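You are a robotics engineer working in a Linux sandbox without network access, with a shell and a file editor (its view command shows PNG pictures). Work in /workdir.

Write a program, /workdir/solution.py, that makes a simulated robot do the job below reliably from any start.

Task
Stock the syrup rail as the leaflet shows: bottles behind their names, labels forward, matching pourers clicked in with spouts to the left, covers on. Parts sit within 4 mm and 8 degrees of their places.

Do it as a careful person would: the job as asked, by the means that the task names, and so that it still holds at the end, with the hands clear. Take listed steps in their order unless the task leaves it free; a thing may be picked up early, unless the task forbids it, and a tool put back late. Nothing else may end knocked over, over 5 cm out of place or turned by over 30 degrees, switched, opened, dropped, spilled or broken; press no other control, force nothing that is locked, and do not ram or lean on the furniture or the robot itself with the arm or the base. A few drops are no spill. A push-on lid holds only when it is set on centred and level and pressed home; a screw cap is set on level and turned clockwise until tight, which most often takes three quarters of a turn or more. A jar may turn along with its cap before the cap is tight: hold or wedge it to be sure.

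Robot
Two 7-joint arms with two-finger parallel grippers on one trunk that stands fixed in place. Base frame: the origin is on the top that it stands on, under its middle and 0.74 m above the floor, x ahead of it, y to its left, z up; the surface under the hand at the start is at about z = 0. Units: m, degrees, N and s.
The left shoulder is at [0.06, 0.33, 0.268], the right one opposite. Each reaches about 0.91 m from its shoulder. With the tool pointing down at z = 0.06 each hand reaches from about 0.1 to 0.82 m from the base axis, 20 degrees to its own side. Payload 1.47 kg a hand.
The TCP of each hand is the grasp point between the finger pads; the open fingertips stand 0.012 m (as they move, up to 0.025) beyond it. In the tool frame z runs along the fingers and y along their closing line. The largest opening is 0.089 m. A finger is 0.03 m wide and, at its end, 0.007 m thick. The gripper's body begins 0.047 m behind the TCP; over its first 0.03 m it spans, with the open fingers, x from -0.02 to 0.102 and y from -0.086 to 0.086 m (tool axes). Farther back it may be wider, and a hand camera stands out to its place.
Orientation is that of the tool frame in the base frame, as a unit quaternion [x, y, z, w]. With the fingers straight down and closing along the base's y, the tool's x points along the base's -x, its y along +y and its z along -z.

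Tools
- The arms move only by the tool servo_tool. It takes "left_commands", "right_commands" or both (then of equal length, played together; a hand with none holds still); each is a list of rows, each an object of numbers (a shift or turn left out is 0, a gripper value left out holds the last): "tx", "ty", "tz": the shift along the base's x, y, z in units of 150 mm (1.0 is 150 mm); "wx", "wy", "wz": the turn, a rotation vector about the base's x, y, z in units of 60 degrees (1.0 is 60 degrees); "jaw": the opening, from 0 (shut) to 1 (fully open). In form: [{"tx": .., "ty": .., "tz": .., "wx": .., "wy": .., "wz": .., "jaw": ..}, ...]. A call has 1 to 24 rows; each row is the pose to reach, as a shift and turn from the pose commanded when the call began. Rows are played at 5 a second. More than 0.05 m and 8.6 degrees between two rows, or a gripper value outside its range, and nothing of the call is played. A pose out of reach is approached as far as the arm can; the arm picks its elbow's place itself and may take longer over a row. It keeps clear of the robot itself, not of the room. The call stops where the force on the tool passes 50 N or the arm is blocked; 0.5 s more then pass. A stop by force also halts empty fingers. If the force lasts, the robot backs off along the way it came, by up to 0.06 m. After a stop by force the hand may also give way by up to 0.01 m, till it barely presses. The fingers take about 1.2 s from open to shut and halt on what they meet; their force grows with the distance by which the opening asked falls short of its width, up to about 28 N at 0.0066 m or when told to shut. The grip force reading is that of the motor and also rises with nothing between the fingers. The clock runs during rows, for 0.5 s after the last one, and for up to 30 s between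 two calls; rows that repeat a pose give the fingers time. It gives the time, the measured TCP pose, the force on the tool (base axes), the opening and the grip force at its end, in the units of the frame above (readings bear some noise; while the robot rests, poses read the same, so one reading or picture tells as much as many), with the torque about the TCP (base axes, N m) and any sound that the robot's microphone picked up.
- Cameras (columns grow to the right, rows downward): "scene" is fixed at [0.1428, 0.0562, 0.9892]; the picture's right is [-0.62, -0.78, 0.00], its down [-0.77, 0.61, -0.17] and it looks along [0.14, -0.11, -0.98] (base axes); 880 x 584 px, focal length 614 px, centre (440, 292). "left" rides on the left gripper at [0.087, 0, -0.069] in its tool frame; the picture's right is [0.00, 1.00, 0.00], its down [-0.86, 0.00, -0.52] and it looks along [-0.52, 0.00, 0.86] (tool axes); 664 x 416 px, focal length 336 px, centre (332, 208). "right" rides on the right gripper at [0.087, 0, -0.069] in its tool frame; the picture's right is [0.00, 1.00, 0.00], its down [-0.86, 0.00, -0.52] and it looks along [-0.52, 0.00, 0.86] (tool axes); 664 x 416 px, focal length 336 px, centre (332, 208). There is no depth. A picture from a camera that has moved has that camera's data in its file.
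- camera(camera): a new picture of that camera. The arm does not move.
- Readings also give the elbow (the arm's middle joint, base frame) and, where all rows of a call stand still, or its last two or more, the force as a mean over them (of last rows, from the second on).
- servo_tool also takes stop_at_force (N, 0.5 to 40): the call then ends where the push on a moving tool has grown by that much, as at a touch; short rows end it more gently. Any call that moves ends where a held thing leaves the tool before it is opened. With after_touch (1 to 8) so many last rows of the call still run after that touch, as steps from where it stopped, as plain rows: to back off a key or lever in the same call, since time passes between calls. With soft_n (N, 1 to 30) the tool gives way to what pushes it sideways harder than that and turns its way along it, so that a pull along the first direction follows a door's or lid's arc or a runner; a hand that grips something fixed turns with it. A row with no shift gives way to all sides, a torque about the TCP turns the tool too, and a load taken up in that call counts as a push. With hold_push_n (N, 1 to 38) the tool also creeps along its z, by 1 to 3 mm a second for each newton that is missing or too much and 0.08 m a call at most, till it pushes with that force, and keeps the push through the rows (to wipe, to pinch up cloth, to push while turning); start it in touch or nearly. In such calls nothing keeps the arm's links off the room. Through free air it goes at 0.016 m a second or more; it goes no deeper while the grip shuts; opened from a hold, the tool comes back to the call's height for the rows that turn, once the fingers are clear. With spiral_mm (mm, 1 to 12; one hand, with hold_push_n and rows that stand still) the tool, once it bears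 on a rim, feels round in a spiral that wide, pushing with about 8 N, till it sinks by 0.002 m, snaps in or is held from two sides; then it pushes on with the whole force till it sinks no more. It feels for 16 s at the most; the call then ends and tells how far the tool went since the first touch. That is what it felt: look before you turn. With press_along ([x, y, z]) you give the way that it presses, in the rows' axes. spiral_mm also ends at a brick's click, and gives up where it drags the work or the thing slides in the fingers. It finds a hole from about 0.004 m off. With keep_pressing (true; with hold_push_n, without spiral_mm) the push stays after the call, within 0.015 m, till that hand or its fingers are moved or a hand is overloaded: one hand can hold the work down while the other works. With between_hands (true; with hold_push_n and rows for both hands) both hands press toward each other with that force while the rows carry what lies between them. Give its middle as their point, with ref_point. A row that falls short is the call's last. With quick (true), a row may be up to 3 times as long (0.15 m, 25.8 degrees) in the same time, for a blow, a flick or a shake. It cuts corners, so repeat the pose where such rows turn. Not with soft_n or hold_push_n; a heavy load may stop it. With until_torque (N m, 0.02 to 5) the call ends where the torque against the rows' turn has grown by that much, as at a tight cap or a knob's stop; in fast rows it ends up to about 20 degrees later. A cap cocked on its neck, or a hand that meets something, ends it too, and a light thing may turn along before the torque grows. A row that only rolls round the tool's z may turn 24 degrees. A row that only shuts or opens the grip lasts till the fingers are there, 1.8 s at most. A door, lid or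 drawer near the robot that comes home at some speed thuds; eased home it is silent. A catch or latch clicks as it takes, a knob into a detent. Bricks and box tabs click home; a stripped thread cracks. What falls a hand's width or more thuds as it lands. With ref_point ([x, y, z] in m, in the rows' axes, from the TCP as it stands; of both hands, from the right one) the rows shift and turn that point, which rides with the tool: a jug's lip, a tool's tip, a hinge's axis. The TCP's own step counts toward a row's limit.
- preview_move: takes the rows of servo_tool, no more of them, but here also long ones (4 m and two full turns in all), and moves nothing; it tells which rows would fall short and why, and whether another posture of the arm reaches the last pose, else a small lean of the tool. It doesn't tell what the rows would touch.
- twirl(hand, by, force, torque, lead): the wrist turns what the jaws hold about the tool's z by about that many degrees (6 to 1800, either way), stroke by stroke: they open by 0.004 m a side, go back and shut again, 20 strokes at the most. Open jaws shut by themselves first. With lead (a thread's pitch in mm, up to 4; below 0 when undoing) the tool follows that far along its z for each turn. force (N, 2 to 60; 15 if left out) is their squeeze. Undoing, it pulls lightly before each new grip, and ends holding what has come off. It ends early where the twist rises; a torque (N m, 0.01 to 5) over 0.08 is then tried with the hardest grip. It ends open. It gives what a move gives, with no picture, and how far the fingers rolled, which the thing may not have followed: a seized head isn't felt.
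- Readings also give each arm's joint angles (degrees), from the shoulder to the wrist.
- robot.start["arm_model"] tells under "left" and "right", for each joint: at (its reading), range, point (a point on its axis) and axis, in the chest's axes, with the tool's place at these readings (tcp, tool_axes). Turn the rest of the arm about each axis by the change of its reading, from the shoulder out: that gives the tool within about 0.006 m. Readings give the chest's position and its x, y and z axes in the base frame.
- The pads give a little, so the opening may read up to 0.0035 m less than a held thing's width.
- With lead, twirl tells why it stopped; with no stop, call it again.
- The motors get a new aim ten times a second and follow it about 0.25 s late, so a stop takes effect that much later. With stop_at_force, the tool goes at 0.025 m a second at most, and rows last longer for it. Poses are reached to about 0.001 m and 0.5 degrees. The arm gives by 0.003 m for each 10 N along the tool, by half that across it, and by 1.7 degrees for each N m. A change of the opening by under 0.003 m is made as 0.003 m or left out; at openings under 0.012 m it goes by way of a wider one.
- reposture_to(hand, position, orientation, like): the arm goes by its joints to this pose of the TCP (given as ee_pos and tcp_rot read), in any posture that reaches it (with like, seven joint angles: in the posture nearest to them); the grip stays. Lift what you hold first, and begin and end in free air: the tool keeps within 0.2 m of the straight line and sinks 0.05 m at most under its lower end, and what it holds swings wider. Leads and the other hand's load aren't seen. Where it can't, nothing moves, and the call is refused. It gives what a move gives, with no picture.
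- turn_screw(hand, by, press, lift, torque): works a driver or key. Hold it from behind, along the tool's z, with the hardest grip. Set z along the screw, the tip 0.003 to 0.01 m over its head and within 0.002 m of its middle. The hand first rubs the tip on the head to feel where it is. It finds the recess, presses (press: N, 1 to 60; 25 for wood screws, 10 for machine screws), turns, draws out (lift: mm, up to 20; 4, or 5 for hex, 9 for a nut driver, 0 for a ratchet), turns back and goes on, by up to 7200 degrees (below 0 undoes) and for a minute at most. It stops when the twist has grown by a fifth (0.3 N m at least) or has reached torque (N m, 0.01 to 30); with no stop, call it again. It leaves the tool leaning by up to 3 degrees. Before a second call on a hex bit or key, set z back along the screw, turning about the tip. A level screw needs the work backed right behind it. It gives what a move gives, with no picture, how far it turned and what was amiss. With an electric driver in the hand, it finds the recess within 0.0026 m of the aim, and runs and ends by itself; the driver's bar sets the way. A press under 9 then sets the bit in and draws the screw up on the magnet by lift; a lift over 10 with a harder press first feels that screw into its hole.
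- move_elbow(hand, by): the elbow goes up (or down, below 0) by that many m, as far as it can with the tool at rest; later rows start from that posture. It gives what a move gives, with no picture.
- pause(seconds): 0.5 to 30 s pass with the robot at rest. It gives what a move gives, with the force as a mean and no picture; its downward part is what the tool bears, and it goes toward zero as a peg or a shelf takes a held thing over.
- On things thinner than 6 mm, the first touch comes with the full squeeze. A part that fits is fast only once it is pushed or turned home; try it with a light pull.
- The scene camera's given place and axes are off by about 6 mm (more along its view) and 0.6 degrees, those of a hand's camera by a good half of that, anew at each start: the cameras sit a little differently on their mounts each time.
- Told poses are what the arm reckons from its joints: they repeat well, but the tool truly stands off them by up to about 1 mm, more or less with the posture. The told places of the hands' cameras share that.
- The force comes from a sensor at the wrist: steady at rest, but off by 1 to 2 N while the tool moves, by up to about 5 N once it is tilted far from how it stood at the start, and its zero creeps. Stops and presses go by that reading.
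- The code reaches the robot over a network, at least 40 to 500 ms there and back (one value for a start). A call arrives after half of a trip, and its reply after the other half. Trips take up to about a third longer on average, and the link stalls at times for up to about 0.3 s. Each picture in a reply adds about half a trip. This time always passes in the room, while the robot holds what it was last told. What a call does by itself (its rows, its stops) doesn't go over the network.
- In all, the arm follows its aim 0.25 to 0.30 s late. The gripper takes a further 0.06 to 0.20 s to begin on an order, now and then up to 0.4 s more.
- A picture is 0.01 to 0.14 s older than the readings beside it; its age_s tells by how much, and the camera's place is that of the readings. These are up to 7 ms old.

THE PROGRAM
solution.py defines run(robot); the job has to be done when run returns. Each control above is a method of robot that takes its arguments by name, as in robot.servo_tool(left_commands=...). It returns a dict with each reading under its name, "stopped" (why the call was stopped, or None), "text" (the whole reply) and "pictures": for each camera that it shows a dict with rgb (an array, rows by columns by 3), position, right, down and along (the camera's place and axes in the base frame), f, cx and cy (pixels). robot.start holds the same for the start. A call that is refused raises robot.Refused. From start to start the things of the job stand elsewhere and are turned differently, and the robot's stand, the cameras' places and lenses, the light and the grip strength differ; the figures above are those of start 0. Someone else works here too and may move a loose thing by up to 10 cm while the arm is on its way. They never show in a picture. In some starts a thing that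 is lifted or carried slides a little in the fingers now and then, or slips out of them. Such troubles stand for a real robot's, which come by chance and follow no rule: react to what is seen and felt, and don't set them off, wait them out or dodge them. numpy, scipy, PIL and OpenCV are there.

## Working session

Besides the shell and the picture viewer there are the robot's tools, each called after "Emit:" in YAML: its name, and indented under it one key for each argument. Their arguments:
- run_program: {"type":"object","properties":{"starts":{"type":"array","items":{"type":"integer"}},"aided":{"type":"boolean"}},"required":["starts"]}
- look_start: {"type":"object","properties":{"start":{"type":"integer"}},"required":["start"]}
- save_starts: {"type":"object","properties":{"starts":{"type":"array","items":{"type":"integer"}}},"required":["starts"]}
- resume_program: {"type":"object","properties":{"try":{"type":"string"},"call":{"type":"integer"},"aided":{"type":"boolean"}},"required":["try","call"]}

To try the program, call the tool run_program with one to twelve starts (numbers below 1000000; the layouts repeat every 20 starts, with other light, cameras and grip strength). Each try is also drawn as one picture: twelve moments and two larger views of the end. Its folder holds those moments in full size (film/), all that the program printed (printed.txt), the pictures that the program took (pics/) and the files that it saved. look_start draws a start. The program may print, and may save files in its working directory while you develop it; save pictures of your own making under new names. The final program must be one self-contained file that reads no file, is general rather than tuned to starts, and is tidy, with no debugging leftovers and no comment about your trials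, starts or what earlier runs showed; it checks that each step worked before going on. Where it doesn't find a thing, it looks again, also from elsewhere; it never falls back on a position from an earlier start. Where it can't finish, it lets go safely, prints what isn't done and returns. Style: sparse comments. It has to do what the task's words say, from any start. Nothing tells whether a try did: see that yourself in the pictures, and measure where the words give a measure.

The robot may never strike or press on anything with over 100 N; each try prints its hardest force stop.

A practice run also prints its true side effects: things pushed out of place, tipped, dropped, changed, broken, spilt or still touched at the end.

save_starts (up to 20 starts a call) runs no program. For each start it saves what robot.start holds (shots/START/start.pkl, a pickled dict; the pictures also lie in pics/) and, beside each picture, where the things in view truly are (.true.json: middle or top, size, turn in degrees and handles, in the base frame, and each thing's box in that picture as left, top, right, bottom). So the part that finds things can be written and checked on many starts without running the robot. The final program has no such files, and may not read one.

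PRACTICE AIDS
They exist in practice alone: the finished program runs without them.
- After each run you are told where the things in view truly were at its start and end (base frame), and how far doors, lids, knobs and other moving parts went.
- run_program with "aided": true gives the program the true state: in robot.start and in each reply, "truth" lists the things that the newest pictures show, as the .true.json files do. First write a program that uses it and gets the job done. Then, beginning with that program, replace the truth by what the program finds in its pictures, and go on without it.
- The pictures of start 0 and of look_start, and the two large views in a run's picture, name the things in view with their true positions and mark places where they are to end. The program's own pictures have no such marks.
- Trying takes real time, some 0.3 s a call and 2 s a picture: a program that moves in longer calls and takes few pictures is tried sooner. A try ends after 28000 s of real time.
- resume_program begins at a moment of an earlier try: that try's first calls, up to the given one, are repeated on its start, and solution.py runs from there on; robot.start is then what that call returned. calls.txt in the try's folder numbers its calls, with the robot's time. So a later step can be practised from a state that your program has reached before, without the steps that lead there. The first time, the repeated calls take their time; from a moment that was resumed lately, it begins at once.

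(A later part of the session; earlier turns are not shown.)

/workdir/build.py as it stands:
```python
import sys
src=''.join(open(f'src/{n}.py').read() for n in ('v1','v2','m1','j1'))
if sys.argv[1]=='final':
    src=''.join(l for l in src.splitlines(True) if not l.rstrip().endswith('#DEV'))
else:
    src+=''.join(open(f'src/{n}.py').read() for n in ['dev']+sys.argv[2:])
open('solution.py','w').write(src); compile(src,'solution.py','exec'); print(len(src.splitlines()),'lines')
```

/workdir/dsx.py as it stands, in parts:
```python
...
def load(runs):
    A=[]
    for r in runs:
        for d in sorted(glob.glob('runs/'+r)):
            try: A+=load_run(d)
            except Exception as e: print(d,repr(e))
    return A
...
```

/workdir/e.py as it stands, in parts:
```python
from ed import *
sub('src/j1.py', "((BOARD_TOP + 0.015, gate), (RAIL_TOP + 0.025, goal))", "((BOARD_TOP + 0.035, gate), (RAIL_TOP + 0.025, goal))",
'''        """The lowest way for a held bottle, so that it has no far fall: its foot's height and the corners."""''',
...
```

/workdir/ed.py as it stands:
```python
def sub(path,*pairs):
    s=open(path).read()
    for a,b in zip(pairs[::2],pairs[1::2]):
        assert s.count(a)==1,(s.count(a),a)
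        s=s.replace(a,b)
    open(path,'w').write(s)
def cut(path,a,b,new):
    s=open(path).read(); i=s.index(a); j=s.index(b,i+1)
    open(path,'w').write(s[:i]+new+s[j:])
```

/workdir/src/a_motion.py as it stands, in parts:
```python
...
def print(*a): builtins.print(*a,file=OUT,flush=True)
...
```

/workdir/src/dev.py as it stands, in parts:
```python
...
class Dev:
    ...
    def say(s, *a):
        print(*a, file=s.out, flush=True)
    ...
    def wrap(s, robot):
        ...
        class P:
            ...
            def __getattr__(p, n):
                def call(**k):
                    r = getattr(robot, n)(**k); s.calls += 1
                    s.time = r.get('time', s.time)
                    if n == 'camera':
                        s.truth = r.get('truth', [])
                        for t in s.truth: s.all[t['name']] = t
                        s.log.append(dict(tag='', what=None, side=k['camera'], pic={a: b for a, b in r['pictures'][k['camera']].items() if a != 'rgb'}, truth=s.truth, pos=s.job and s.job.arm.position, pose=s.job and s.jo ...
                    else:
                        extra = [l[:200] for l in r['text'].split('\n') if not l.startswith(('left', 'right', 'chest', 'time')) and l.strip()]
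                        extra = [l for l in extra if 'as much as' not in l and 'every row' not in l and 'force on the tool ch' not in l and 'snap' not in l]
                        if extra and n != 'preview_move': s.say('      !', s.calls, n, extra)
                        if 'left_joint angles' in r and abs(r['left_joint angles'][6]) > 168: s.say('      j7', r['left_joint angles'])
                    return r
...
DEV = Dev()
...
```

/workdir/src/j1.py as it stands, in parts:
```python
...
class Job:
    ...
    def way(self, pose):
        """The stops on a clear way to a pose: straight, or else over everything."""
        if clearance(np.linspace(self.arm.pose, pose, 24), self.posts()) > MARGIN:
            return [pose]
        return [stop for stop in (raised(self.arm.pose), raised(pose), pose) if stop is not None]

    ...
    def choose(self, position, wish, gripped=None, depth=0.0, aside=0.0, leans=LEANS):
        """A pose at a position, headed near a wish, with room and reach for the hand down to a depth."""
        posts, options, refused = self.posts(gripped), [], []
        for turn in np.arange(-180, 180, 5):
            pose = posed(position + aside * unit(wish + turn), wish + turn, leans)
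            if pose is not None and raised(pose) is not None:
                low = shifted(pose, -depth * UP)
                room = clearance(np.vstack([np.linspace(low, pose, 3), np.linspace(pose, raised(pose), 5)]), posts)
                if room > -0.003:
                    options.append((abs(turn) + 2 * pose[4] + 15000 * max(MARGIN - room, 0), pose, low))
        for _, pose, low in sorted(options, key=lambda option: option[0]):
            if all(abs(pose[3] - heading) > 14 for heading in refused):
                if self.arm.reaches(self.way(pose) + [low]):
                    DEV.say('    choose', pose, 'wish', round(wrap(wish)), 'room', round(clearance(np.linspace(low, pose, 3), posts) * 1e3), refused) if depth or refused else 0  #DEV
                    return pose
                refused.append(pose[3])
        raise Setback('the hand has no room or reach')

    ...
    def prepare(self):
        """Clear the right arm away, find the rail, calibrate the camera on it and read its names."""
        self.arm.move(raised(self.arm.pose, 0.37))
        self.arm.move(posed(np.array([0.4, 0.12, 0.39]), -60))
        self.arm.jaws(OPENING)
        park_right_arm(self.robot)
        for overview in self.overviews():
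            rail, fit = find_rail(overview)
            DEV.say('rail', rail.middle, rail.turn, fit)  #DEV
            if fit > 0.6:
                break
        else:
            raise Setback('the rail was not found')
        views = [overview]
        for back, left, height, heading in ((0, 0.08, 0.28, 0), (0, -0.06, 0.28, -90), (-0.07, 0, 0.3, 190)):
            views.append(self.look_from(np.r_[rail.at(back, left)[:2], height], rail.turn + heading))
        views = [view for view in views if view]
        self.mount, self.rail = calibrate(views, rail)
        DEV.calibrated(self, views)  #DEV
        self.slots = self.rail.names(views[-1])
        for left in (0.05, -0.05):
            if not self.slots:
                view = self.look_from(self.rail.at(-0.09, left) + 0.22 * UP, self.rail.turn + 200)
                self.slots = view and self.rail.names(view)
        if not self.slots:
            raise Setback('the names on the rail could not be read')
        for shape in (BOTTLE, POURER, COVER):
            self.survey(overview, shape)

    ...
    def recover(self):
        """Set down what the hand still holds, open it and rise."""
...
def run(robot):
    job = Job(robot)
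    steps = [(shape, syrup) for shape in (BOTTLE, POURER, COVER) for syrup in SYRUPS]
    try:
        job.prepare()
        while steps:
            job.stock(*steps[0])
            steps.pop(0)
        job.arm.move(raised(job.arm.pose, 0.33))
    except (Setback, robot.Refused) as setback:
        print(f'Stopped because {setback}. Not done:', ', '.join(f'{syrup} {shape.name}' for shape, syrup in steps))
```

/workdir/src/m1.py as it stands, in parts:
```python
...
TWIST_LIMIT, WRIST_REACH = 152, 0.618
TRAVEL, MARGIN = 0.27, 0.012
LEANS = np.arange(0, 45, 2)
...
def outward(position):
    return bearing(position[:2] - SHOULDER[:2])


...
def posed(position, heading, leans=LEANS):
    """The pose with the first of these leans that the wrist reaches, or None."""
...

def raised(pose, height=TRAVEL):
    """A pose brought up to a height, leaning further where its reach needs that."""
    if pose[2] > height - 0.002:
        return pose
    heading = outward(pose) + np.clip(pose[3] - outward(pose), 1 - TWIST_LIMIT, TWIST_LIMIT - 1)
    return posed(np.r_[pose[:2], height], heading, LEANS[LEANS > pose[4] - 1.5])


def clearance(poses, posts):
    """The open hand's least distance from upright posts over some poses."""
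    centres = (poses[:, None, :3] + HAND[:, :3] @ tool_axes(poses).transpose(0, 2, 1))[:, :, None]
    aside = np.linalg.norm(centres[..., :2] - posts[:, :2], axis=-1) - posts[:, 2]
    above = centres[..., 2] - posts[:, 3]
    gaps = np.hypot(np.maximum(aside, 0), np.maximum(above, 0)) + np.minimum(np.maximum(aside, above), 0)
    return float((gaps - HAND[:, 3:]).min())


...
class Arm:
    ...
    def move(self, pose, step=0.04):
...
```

```bash
cd /workdir && cat src/v1.py src/v2.py; cat src/x_bottles.py; cat ed.py; cat sl.py
```

```text
"""Stock the syrup rail: bottles, then pourers, then covers, all with the left hand.

Lengths are in metres, angles in degrees. A thing's place is the middle of its foot.
"""
from collections import namedtuple
from contextlib import suppress
from itertools import chain

import cv2
import numpy as np
from scipy.optimize import least_squares, linear_sum_assignment
from scipy.spatial.transform import Rotation

UP = np.array([0.0, 0.0, 1.0])
BOARD_TOP = 0.012
RAIL_TOP, RAIL_LENGTH, RAIL_WIDTH = 0.062, 0.2922, 0.0679
HOLE_RADIUS, HOLE_PITCH = 0.0259, 0.070

# Hue, hue tolerance and least saturation of each syrup and its pourer, in the leaflet's order.
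SYRUPS = {'honey': (38, 16, 0.54), 'grenadine': (-2, 18, 0.36),
          'mint': (138, 35, 0.26), 'violet': (262, 30, 0.26)}

# rims: (radius, height, angles from and to, either side of the camera); walls: (radius, from, to);
# tint: (radius, height) of rings that show the syrup's colour; bulk: (radius, top) for clearance;
# rest, entry, seat: the foot's height when loose, when it first meets its place, and when home;
# pinch, width: where it is gripped; least_fit: how well its outline must fit in a search.
Shape = namedtuple('Shape', 'name rims walls tint bulk rest entry seat pinch width least_fit')
BOTTLE = Shape('bottle',
               rims=[(0.0139, 0.1363, 0, 180), (0.0093, 0.1356, 0, 180), (0.025, 0.003, 0, 75)],
               walls=[(0.025, 0.008, 0.055)],
               tint=[(0.019, 0.088), (0.019, 0.078), (0.008, 0.05)],
               bulk=[(0.025, 0.1), (0.014, 0.136)],
               rest=BOARD_TOP, entry=RAIL_TOP, seat=0.020, pinch=0.127, width=0.0267, least_fit=0.43)
POURER = Shape('pourer',
               rims=[(0.0174, 0.0188, 0, 75), (0.0174, 0.0208, 75, 120), (0.0132, 0.0299, 0, 150)],
               walls=[],
               tint=[(0.015, 0.0205), (0.009, 0.03)],
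               bulk=[(0.018, 0.03), (0.0125, 0.07)],
               rest=0.016, entry=0.156, seat=0.138, pinch=0.0355, width=0.0267, least_fit=0.58)
COVER = Shape('cover',
              rims=[(0.0149, 0.0517, 0, 180), (0.0151, 0.0003, 0, 90)],
              walls=[(0.015, 0.005, 0.04)],
              tint=[],
              bulk=[(0.0175, 0.054)],
              rest=BOARD_TOP, entry=0.208, seat=0.159, pinch=0.039, width=0.0325, least_fit=0.58)
SQUEEZED_COVER = COVER._replace(walls=[], rims=[(0.0169, 0.0003, 0, 30), (0.0165, 0.0003, 30, 60),
                                                (0.0156, 0.0003, 60, 90), (0.0142, 0.0517, 60, 150)])
SEATED_COVER = COVER._replace(rims=[(0.0159, 0.0517, 30, 90), (0.015, 0.0517, 90, 180)], walls=[(0.0155, 0.015, 0.05)])


def wrap(angle):
    return (angle + 180.0) % 360.0 - 180.0


def unit(angle):
    angle = np.radians(angle)
    return np.stack([np.cos(angle), np.sin(angle), np.zeros_like(angle)], axis=-1)


def bearing(vector):
    return float(np.degrees(np.arctan2(vector[1], vector[0])))


def apart(a, b):
    return np.linalg.norm((np.asarray(a) - b)[..., :2], axis=-1)


def ramp(value, low, high):
    return np.clip((value - low) / (high - low), 0.0, 1.0)


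def arc(centre, radius, angles):
    return centre + radius * unit(angles), unit(angles + 90)


def segment(a, b, count):
    shares = (np.arange(count)[:, None] + 0.5) / count
    return a + (b - a) * shares, np.tile((b - a) / np.linalg.norm(b - a), (count, 1))


def joined(curves):
    return tuple(np.vstack(part) for part in zip(*curves))


def grid(centre, reach, step, yreach=None):
    xs, ys = (np.arange(-round(r / step), round(r / step) + 1) * step for r in (reach, yreach or reach))
    return centre + np.stack(np.meshgrid(xs, ys, [0.0], indexing='ij'), axis=-1).reshape(-1, 3)


class View:
    """A picture with its camera, whose told place is corrected by a mount error."""

    def __init__(self, picture, mount):
        u, _, v = np.linalg.svd(np.column_stack([picture['right'], picture['down'], picture['along']]))
        self.told = np.array(picture['position'], float), u @ v
        self.focal = picture['f']
        self.middle = np.array([picture['cx'], picture['cy']]) - 0.5
        self.remount(mount)

        self.image = cv2.GaussianBlur(picture['rgb'].astype(np.float32), (0, 0), 0.8)
        self.size = np.array(self.image.shape[1::-1])
        gx, gy = (cv2.Sobel(self.image, cv2.CV_32F, *order, scale=0.25) for order in ((1, 0), (0, 1)))
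        xx, yy, xy = (cv2.GaussianBlur(g.sum(axis=2), (0, 0), 0.7) for g in (gx * gx, gy * gy, gx * gy))
        self.grain = max(1.5, float(np.sqrt(np.percentile(xx + yy, 25))))
        self.sharp = np.dstack([xx - yy, 2 * xy]) / (xx + yy + (2.5 * self.grain) ** 2)[..., None]
        self.soft = cv2.GaussianBlur(self.sharp, (0, 0), 1.2)

        hue, saturation, value = cv2.split(cv2.cvtColor(self.image / 255, cv2.COLOR_RGB2HSV))
        self.tints = {syrup: (ramp(-abs(wrap(hue - middle)), -spread - 6, -spread + 6) * ramp(value, 0.06, 0.14)
                              * ramp(saturation, least - 0.07, least + 0.07)).astype(np.float32)
                      for syrup, (middle, spread, least) in SYRUPS.items()}

    def remount(self, mount):
        position, axes = self.told
        self.position = position + axes @ mount[:3]
        self.axes = axes @ Rotation.from_rotvec(mount[3:]).as_matrix()

    def pixels(self, points):
        local = (points - self.position) @ self.axes
        return self.middle + self.focal * local[..., :2] / np.maximum(local[..., 2:], 1e-3)

    def shows(self, points, border=4):
        pixels = self.pixels(points)
        return np.all((pixels > border) & (pixels < self.size - 1 - border), axis=-1)

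    def sample(self, layer, pixels):
        flat = pixels.reshape(-1, 2).astype(np.float32)
        padded = np.pad(flat, ((0, -len(flat) % 1024), (0, 0))).reshape(-1, 1024, 2)
        values = cv2.remap(layer, padded, None, cv2.INTER_LINEAR)
        return values.reshape(-1, *layer.shape[2:])[:len(flat)].reshape(pixels.shape[:-1] + layer.shape[2:])

    def frame(self, points, tangents):
        """Pixels of curve points, and the curve's normals there."""
        pixels = self.pixels(points)
        along = self.pixels(points + 1e-4 * tangents) - pixels
        return pixels, along[..., ::-1] * [-1, 1] / (np.linalg.norm(along, axis=-1, keepdims=True) + 1e-12)

    def agreement(self, points, tangents, soft=False):
        """1 where an edge runs along the curve, -1 where one crosses it, 0 where there is none."""
        pixels, normals = self.frame(points, tangents)
        field = self.sample(self.soft if soft else self.sharp, pixels)
        x, y = normals[..., 0], normals[..., 1]
        return field[..., 0] * (x * x - y * y) + field[..., 1] * 2 * x * y

    def edges(self, points, tangents, window):
        """The strongest edge within so many pixels across each curve point, its normal and weight."""
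        pixels, normals = self.frame(points, tangents)
        offsets = np.arange(-window - 1, window + 1.01, 0.5)
        across = pixels[:, None] + normals[:, None] * offsets[:, None]
        along = (normals[:, ::-1] * [1, -1])[:, None]
        profile = sum(self.sample(self.image, across + k * along) for k in range(-2, 3)) / 5
        slope = 2 * np.linalg.norm(profile[:, 2:] - profile[:, :-2], axis=2)
        best = np.argmax(slope[:, 1:-1], axis=1) + 1
        before, peak, after = (slope[np.arange(len(best)), best + k] for k in (-1, 0, 1))
        shift = offsets[best + 1] + 0.25 * (before - after) / np.minimum(before - 2 * peak + after, -1e-6)
        clear = (peak >= np.maximum(before, after)) & self.shows(points, window + 4)
        weight = clear * ramp(peak, self.grain, 4 * self.grain)
        return pixels + normals * np.where(clear, shift, 0)[:, None], normals, weight


def snap(views, curves, guess, windows, prior=0.0):
    """Adjust parameters till curves(view, parameters) lie on the edges that the views show."""
    value = guess = np.array(guess, float)
    for window in windows:
        found = [view.edges(*curves(view, value), window) for view in views]

        def misses(trial):
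            parts = [prior * (trial - guess)]
            for view, (pixels, normals, weight) in zip(views, found):
                points = curves(view, trial)[0]
                parts.append(((view.pixels(points) - pixels) * normals).sum(axis=1) * weight)
            return np.concatenate(parts)

        value = least_squares(misses, value, loss='cauchy', f_scale=window / 4, x_scale=1e-3, max_nfev=20).x
    return value


def outline(shape, view, feet, spacing=7.5):
    """Points and tangents of the edges that a shape shows to a view, for one foot or many."""
    feet = feet[..., None, :]
    toward = view.position - feet
    facing = np.degrees(np.arctan2(toward[..., 1], toward[..., 0]))
    points, tangents = [], []
    for side in (-1, 1):
        for radius, height, start, end in shape.rims:
            angles = facing + side * np.arange(start + spacing / 2, end, spacing)
            points.append(feet + height * UP + radius * unit(angles))
            tangents.append(unit(angles + 90))
        for radius, low, high in shape.walls:
            grazing = np.degrees(np.arccos(radius / np.maximum(apart(view.position, feet), radius)))
            heights = np.linspace(low, high, int(90 / spacing))[:, None]
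            points.append(feet + radius * unit(facing + side * grazing) + heights * UP)
            tangents.append(np.broadcast_to(UP, points[-1].shape))
    return np.concatenate(points, axis=-2), np.concatenate(tangents, axis=-2)


def likeness(views, shape, feet, rough=False):
    """How well the shape's outline fits at each foot: 1 at best, about 0 by chance."""
    return np.mean([view.agreement(*outline(shape, view, feet, 22.5 if rough else 7.5), soft=rough).mean(axis=-1)
                    for view in views], axis=0)


def tinted(view, rings, feet, syrup):
    """The share of a syrup's colour on rings (radius, height) round each foot."""
    points = np.vstack([height * UP + radius * unit(np.arange(0.0, 360, 45)) for radius, height in rings])
    return view.sample(view.tints[syrup], view.pixels(feet[..., None, :] + points)).mean(axis=-1)


def peaks(places, scores, count, spacing):
    found, scores = [], scores.copy()
    while len(found) < count and scores.max() > 0:
        found.append(places[np.argmax(scores)])
        scores[apart(places, found[-1]) < spacing] = 0
    return found


def locate(views, shape, near, reach, depths=(0.0,), free_height=True):
    """The shape's foot within reach of a guess, and how well it fits there."""
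    feet = np.vstack([grid(near + depth * UP, reach, 0.0014) for depth in depths])
    rough = likeness(views, shape, feet, rough=True)
    feet = np.vstack([grid(foot, 0.0012, 0.0006) for foot in feet[np.argsort(-rough)[:8]]])
    foot = feet[np.argmax(likeness(views, shape, feet))]
    foot = snap(views, lambda view, at: outline(shape, view, at), foot, (2.5, 1.5),
                prior=np.array([1, 1, 300 if free_height else 3e4]))
    return foot, float(likeness(views, shape, foot))


def locate_held(view, shape, pads, heading):
    """The foot of a thing in the fingers, which may have slid down them, and how well it fits."""
    model = SQUEEZED_COVER if shape is COVER else shape
    fits = {slide: locate([view], model, pads - (shape.pinch + slide) * UP, 0.003, free_height=False)
            for slide in np.arange(0, 0.021, 0.004)}
    slide = max(fits, key=lambda slide: fits[slide][1] - 4 * slide)
    foot, fit = fits[slide]
    # One view leaves the depth vague, so go along the ray to where the thing is under the pads.
    ray = foot + 0.7 * shape.pinch * UP - view.position
    off = (foot - pads) @ unit(heading)
    return foot - ray * min((off - np.clip(off, 0, 0.001)) / (ray @ unit(heading)), -slide / ray[2]), fit


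def search(view, shape, middle, syrup=None):
    """The likeliest places of a loose thing round a middle, as (fit, foot), the best first."""
    feet = grid(np.r_[middle[:2], shape.rest], 0.3, 0.003, 0.45)
    feet = feet[view.shows(feet + shape.bulk[0][1] * UP, 8)]
    if not len(feet):
        return []
    if syrup is None:
        scores = np.concatenate([likeness([view], shape, part, rough=True)
                                 for part in np.array_split(feet, len(feet) // 4000 + 1)])
        guesses, reach = peaks(feet, scores, 8, 0.022), 0.003
    else:
        halo = [(shape.bulk[0][0] + 0.012, shape.tint[0][1])]
        scores = tinted(view, shape.tint, feet, syrup) - 0.6 * tinted(view, halo, feet, syrup) - 0.3
        guesses, reach = peaks(feet, scores, 5, 0.022), 0.014
    found = []
    for guess in guesses:
        foot, fit = locate([view], shape, guess, reach, free_height=False)
        if syrup is None or tinted(view, shape.tint, foot, syrup) > 0.35:
            found.append((fit, foot))
    found.sort(key=lambda entry: -entry[0])
    return [entry for i, entry in enumerate(found) if all(apart(entry[1], f[1]) > 0.025 for f in found[:i])]


class Rail:
    """The rail's top: its middle, and the bearing from its front toward its back."""

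    def __init__(self, x, y, turn):
        self.middle, self.turn = np.array([x, y, RAIL_TOP]), turn
        self.back, self.left = unit(turn), unit(turn + 90)

    def at(self, back, left):
        return self.middle + back * self.back + left * self.left

    def hole(self, slot):
        """The top of a hole; slots count from the left."""
        return self.at(0, (1.5 - slot) * HOLE_PITCH)

    def curves(self, slots=range(4), spacing=7.5):
        corners = [self.at(a * RAIL_WIDTH / 2, b * RAIL_LENGTH / 2)
                   for a, b in ((-1, -1), (1, -1), (1, 1), (-1, 1), (-1, -1))]
        sides = [segment(a, b, int(apart(a, b) * 1300 / spacing)) for a, b in zip(corners, corners[1:])]
        return joined(sides + [arc(self.hole(slot), HOLE_RADIUS, np.arange(0, 360, spacing)) for slot in slots])

    def fit(self, view, slots=range(4)):
        points, tangents = self.curves(slots)
        return float(view.agreement(points, tangents).sum() / max(view.shows(points).sum(), 40))

    def names(self, view):
        """The slot of each syrup by the colours of the name plates, or None if they are not clear."""
        plate = (np.linspace(-0.018, 0.018, 9)[:, None, None] * self.left
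                 + np.linspace(-0.018, -0.008, 4)[:, None] * UP - RAIL_WIDTH / 2 * self.back)
        shares = np.array([[view.sample(view.tints[syrup], view.pixels(self.hole(slot) + plate)).mean()
                            for slot in range(4)] for syrup in SYRUPS])
        rows, slots = linear_sum_assignment(shares, maximize=True)
        return dict(zip(SYRUPS, slots)) if np.sort(shares[rows, slots])[1] > 0.3 else None


def find_rail(view, slots=range(4)):
    """The likeliest rail in a view, and how well it fits."""
    step = 0.002
    xs, ys = np.arange(0.05, 0.7, step), np.arange(-0.55, 0.45, step)
    plane = np.stack(np.meshgrid(xs, ys, [RAIL_TOP], indexing='ij'), axis=-1)[:, :, 0]
    straight, slanted = (view.agreement(plane, unit(angle), soft=True).astype(np.float32) for angle in (0.0, 45.0))
    best = (-np.inf,)
    for turn in np.arange(-40, 40.1, 2):
        points, tangents = Rail(0, 0, turn).curves(slots)
        rows, columns = (np.round(points[:, :2] / step).astype(int) + 80).T
        doubled = 2 * np.arctan2(tangents[:, 1], tangents[:, 0])
        scores = 0
        for layer, weights in ((straight, np.cos(doubled)), (slanted, np.sin(doubled))):
            kernel = np.zeros((161, 161), np.float32)
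            np.add.at(kernel, (rows, columns), weights)
            scores = scores + cv2.filter2D(layer, -1, kernel, borderType=cv2.BORDER_CONSTANT)
        i, j = np.unravel_index(np.argmax(scores), scores.shape)
        best = max(best, (scores[i, j], xs[i], ys[j], turn))
    rail = refit_rail([view], Rail(*best[1:]), slots, (5, 3, 2))
    return rail, rail.fit(view, slots)


def refit_rail(views, rail, slots, windows):
    def placed(value):
        return Rail(value[0], value[1], np.degrees(value[2]))

    guess = [*rail.middle[:2], np.radians(rail.turn)]
    return placed(snap(views, lambda view, value: placed(value).curves(slots), guess, windows, prior=1.0))


def calibrate(views, rail):
    """The camera's mount error and the rail's place, from views of the empty rail."""
    def curves(view, value):
        view.remount(value[:6])
        return Rail(value[6], value[7], np.degrees(value[8])).curves()

    guess = [0] * 6 + [*rail.middle[:2], np.radians(rail.turn)]
    value = snap(views, curves, guess, (14, 10, 6, 4, 2, 2), prior=10.0)
    for view in views:
        view.remount(value[:6])
    return value[:6], Rail(value[6], value[7], np.degrees(value[8]))


def spout_outline(view, foot, angles):
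    """Edges of a pourer's bent tube, its tip and its vent pin, for one spout bearing or many."""
    out = unit(np.asarray(angles, float))[..., None, :]
    bend, tip = foot + 0.0515 * UP, foot + 0.0683 * UP + 0.0094 * out
    along = (tip - bend) / np.linalg.norm(tip - bend, axis=-1, keepdims=True)
    shares = np.linspace(0.2, 0.95, 12)[:, None]
    spine = bend + (tip - bend) * shares
    across = np.cross(along, view.position - spine)
    across *= (0.003 - 0.0007 * shares) / np.linalg.norm(across, axis=-1, keepdims=True)
    ring = np.arange(0.0, 360, 30)
    curves = [(spine + across, along), (spine - across, along),
              arc(tip, 0.0022, ring), arc(foot + 0.0376 * UP - 0.0079 * out, 0.0012, ring)]
    return tuple(np.concatenate([np.broadcast_to(curve[k], spine.shape) for curve in curves], axis=-2) for k in (0, 1))


def spout_bearing(views, foot, around=0.0, reach=180.0):
    """Where a pourer's spout points, and how well that fits."""
    angles = around + np.arange(-reach, reach, 2.0)
    scores = np.mean([view.agreement(*spout_outline(view, foot, angles)).mean(axis=-1) for view in views], axis=0)

    def curves(view, value):
        return joined([outline(POURER, view, value[:3], 15), spout_outline(view, value[:3], value[3] * 6000)])

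    guess = [*foot, angles[np.argmax(scores)] / 6000]
    value = snap(views, curves, guess, (2, 1.5, 1.5), prior=np.array([500, 500, 3000, 1]))
    return float(wrap(value[3] * 6000)), float(scores.max())


def label_bearing(views, foot):
    """Where a bottle's label faces, and how many of its two ends were seen.

    The label is a pale field in a strongly coloured frame.
    """
    step, half = 0.5, 59.0
    angles = np.arange(0, 360, step)
    heights = np.r_[0.0512, np.linspace(0.0565, 0.0715, 9), 0.0772]
    points = foot + 0.0252 * unit(angles) + heights[:, None, None] * UP

    def rolled(values, by):
        return np.roll(values, -round(by / step), axis=-1)

    def contrast(a, b):
        return (a - b) / (a + b + 10)

    field, ends, slopes = np.zeros(len(angles)), np.zeros((2, len(angles))), np.zeros(len(angles))
    for view in views:
        facing = abs(wrap(angles - bearing(view.position - foot)))
        weight = ramp(-facing, -62, -42) * view.shows(points).all(axis=0)
        pale = view.sample(view.image, view.pixels(points)).min(axis=-1)
        inner = np.percentile(pale[1:-1], 75, axis=0)
        framed = ramp(contrast(inner, np.maximum(pale[0], pale[-1])), 0.08, 0.22)
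        field += weight * (framed - 0.4)
        band = pale[1:-1].mean(axis=0)
        for k, side in enumerate((-1, 1)):
            inside, border = rolled(band, -side * 3), rolled(band, side * 2.5)
            ending = rolled(framed, -side * 6) * (1 - rolled(framed, side * 6))
            ends[k] += rolled(weight * ending * ramp(contrast(inside, border), 0.05, 0.25), side * half)
            slopes += rolled(weight * contrast(rolled(band, -side), rolled(band, side)), side * half)
    covered = sum(rolled(field, by) for by in np.arange(-half, half, step)) * step
    best = np.argmax(covered + 15 * ends.sum(axis=0))
    near = (best + np.arange(-10, 11)) % len(angles)
    seen = int((ends[:, near].max(axis=1) > 0.4).sum())
    if seen:
        return float(wrap(angles[near[np.argmax(slopes[near])]])), seen
    likely = np.exp((covered - covered.max()) / 4)
    return bearing(likely @ unit(angles)), 0


def _run(robot):
    job = Job(robot)
    try:
        job.prepare()
        for syrup in SYRUPS:
            job.stock(BOTTLE, syrup)
    except Setback as s:
        print('STOP', s)
def sub(path,*pairs):
    s=open(path).read()
    for a,b in zip(pairs[::2],pairs[1::2]):
        assert s.count(a)==1,(s.count(a),a)
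        s=s.replace(a,b)
    open(path,'w').write(s)
def cut(path,a,b,new):
    s=open(path).read(); i=s.index(a); j=s.index(b,i+1)
    open(path,'w').write(s[:i]+new+s[j:])
import sys,re,glob
for d in sorted(sum([glob.glob('runs/'+a) for a in sys.argv[1:]],[])):
    o=[];cur=''
    for l in open(d+'/log.txt'):
        if l.startswith('=='): cur=l.split()[1][0]+l.split()[2][0]
        m=re.search(r'slide est \[(.*?)\] true \[(.*?)\] tilt (\d+)',l)
        if m:
            t=[float(x) for x in m[2].split()]
            if abs(t[0])>2 or abs(t[2])>2.2 or int(m[3])>1: o.append(f'{cur}({t[0]:.1f},{t[2]:.1f},{m[3]})')
        if 'SETBACK' in l: o.append(cur+':'+('OUT' if 'left the tool' in l else l[8:l.find('width')].strip()))
    print(d[5:],' '.join(o))
```

```bash
cd /workdir && python3 - <<'E'
from ed import *
cut('src/m1.py','def raised(','def clearance(','''def raised(pose, height=TRAVEL):
    """A pose brought up to a height, or as near to it as leaning further allows."""
    heading = outward(pose) + np.clip(pose[3] - outward(pose), 1 - TWIST_LIMIT, TWIST_LIMIT - 1)
    higher = (posed(np.r_[pose[:2], z], heading, LEANS[LEANS > pose[4] - 1.5])
              for z in np.arange(height, pose[2] + 0.002, -0.01))
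    return next((stop for stop in higher if stop is not None), pose)


''')
sub('src/j1.py',
"        return [stop for stop in (raised(self.arm.pose), raised(pose), pose) if stop is not None]","        return [raised(self.arm.pose), raised(pose), pose]",
"if pose is not None and raised(pose) is not None:","if pose is not None and raised(pose)[2] > TRAVEL - 0.003:",
"""        self.arm.move(raised(self.arm.pose, 0.37))
        self.arm.move(posed(np.array([0.4, 0.12, 0.39]), -60))
""","""        for heading in (self.arm.pose[3], -60):
            self.arm.move(np.array([0.4, 0.12, 0.39, heading, 0, 0]))
""",
"""    except (Setback, robot.Refused) as setback:
        print(""","""    except (Setback, robot.Refused) as setback:
        with suppress(Setback, robot.Refused):
            job.recover()
        print(""")
sub('src/dev.py',"and 'snap' not in l]","and 'snap' not in l and not l.startswith('head ')]")
E
cat > src/x_prep.py <<'E'


def _run(robot):
    job = Job(robot)
    DEV.say('start', job.arm.pose)
    try:
        job.prepare()
        DEV.say('slots', job.slots, len(job.things))
    except Setback as s:
        print('STOP', s)
E
python3 build.py dev x_prep; ls shots | head -50 | tr '\n' ' '; python3 - <<'E'
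import pickle,glob,numpy as np
for f in sorted(glob.glob('/workdir/shots/*/start.pkl'),key=lambda f:int(f.split('/')[-2])):
    s=pickle.load(open(f,'rb')); print(f.split('/')[-2],s['left_ee_pos'],s['left_tcp_rot'],s['left_joint angles'][6],s['right_ee_pos'])
E
```

```text
1143 lines
0 1 10 11 12 13 14 15 16 17 18 19 2 3 4 5 6 7 8 9 0 [0.4542, 0.0892, 0.2774] [0.001, 1.0, 0.0, 0.0] -148.9 [0.3986, -0.2352, 0.3611]
1 [0.3782, 0.1007, 0.3548] [0.0, 1.0, -0.001, 0.001] -141.1 [0.3771, -0.2676, 0.3482]
2 [0.3884, 0.0473, 0.3197] [0.0, 1.0, 0.001, 0.0] -140.3 [0.3927, -0.3175, 0.3664]
3 [0.5133, -0.0181, 0.2927] [0.0, 1.0, 0.0, 0.0] -137.7 [0.3848, -0.3634, 0.3493]
4 [0.3852, 0.0707, 0.2832] [-0.001, 1.0, 0.0, 0.0] -141.2 [0.459, -0.4472, 0.2645]
5 [0.4622, -0.0268, 0.3379] [0.0, 1.0, 0.0, 0.0] -137.3 [0.4171, -0.3336, 0.2656]
6 [0.4631, 0.0088, 0.3667] [0.0, 1.0, 0.0, 0.001] -140.1 [0.4118, -0.4055, 0.2836]
7 [0.4626, 0.0029, 0.3341] [0.0, 1.0, 0.0, 0.0] -140.1 [0.4275, -0.4349, 0.3396]
8 [0.4631, 0.007, 0.2634] [-0.002, 1.0, -0.001, -0.001] -139.2 [0.3741, -0.3809, 0.3079]
9 [0.3189, 0.0358, 0.3716] [-0.001, 1.0, 0.001, 0.0] -133.2 [0.3837, -0.3718, 0.2999]
10 [0.3887, 0.0488, 0.3199] [0.0, 1.0, -0.001, 0.001] -140.5 [0.3688, -0.3705, 0.3331]
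11 [0.4612, 0.0357, 0.2419] [-0.001, 1.0, 0.0, 0.0] -143.0 [0.4528, -0.4382, 0.2978]
12 [0.5013, 0.0174, 0.3141] [0.0, 1.0, 0.0, 0.0] -141.1 [0.3429, -0.3536, 0.3362]
13 [0.493, 0.0328, 0.3545] [0.0, 1.0, 0.0, 0.0] -142.6 [0.3911, -0.3249, 0.311]
14 [0.3883, 0.0523, 0.2963] [-0.002, 1.0, 0.0, -0.001] -140.7 [0.4742, -0.4267, 0.265]
15 [0.3892, 0.0423, 0.2842] [0.0, 1.0, 0.0, 0.0] -139.8 [0.4596, -0.4467, 0.2718]
16 [0.4629, -0.0064, 0.2803] [0.001, 1.0, 0.001, 0.0] -138.1 [0.4161, -0.3411, 0.3351]
17 [0.3189, 0.0348, 0.3722] [0.0, 1.0, 0.0, 0.0] -133.2 [0.3797, -0.3604, 0.3447]
18 [0.4624, -0.0174, 0.2757] [0.0, 1.0, 0.0, 0.0] -137.6 [0.3437, -0.3929, 0.3663]
19 [0.4627, -0.0059, 0.3088] [0.0, 1.0, 0.0, -0.001] -139.0 [0.4503, -0.3991, 0.3449]
```

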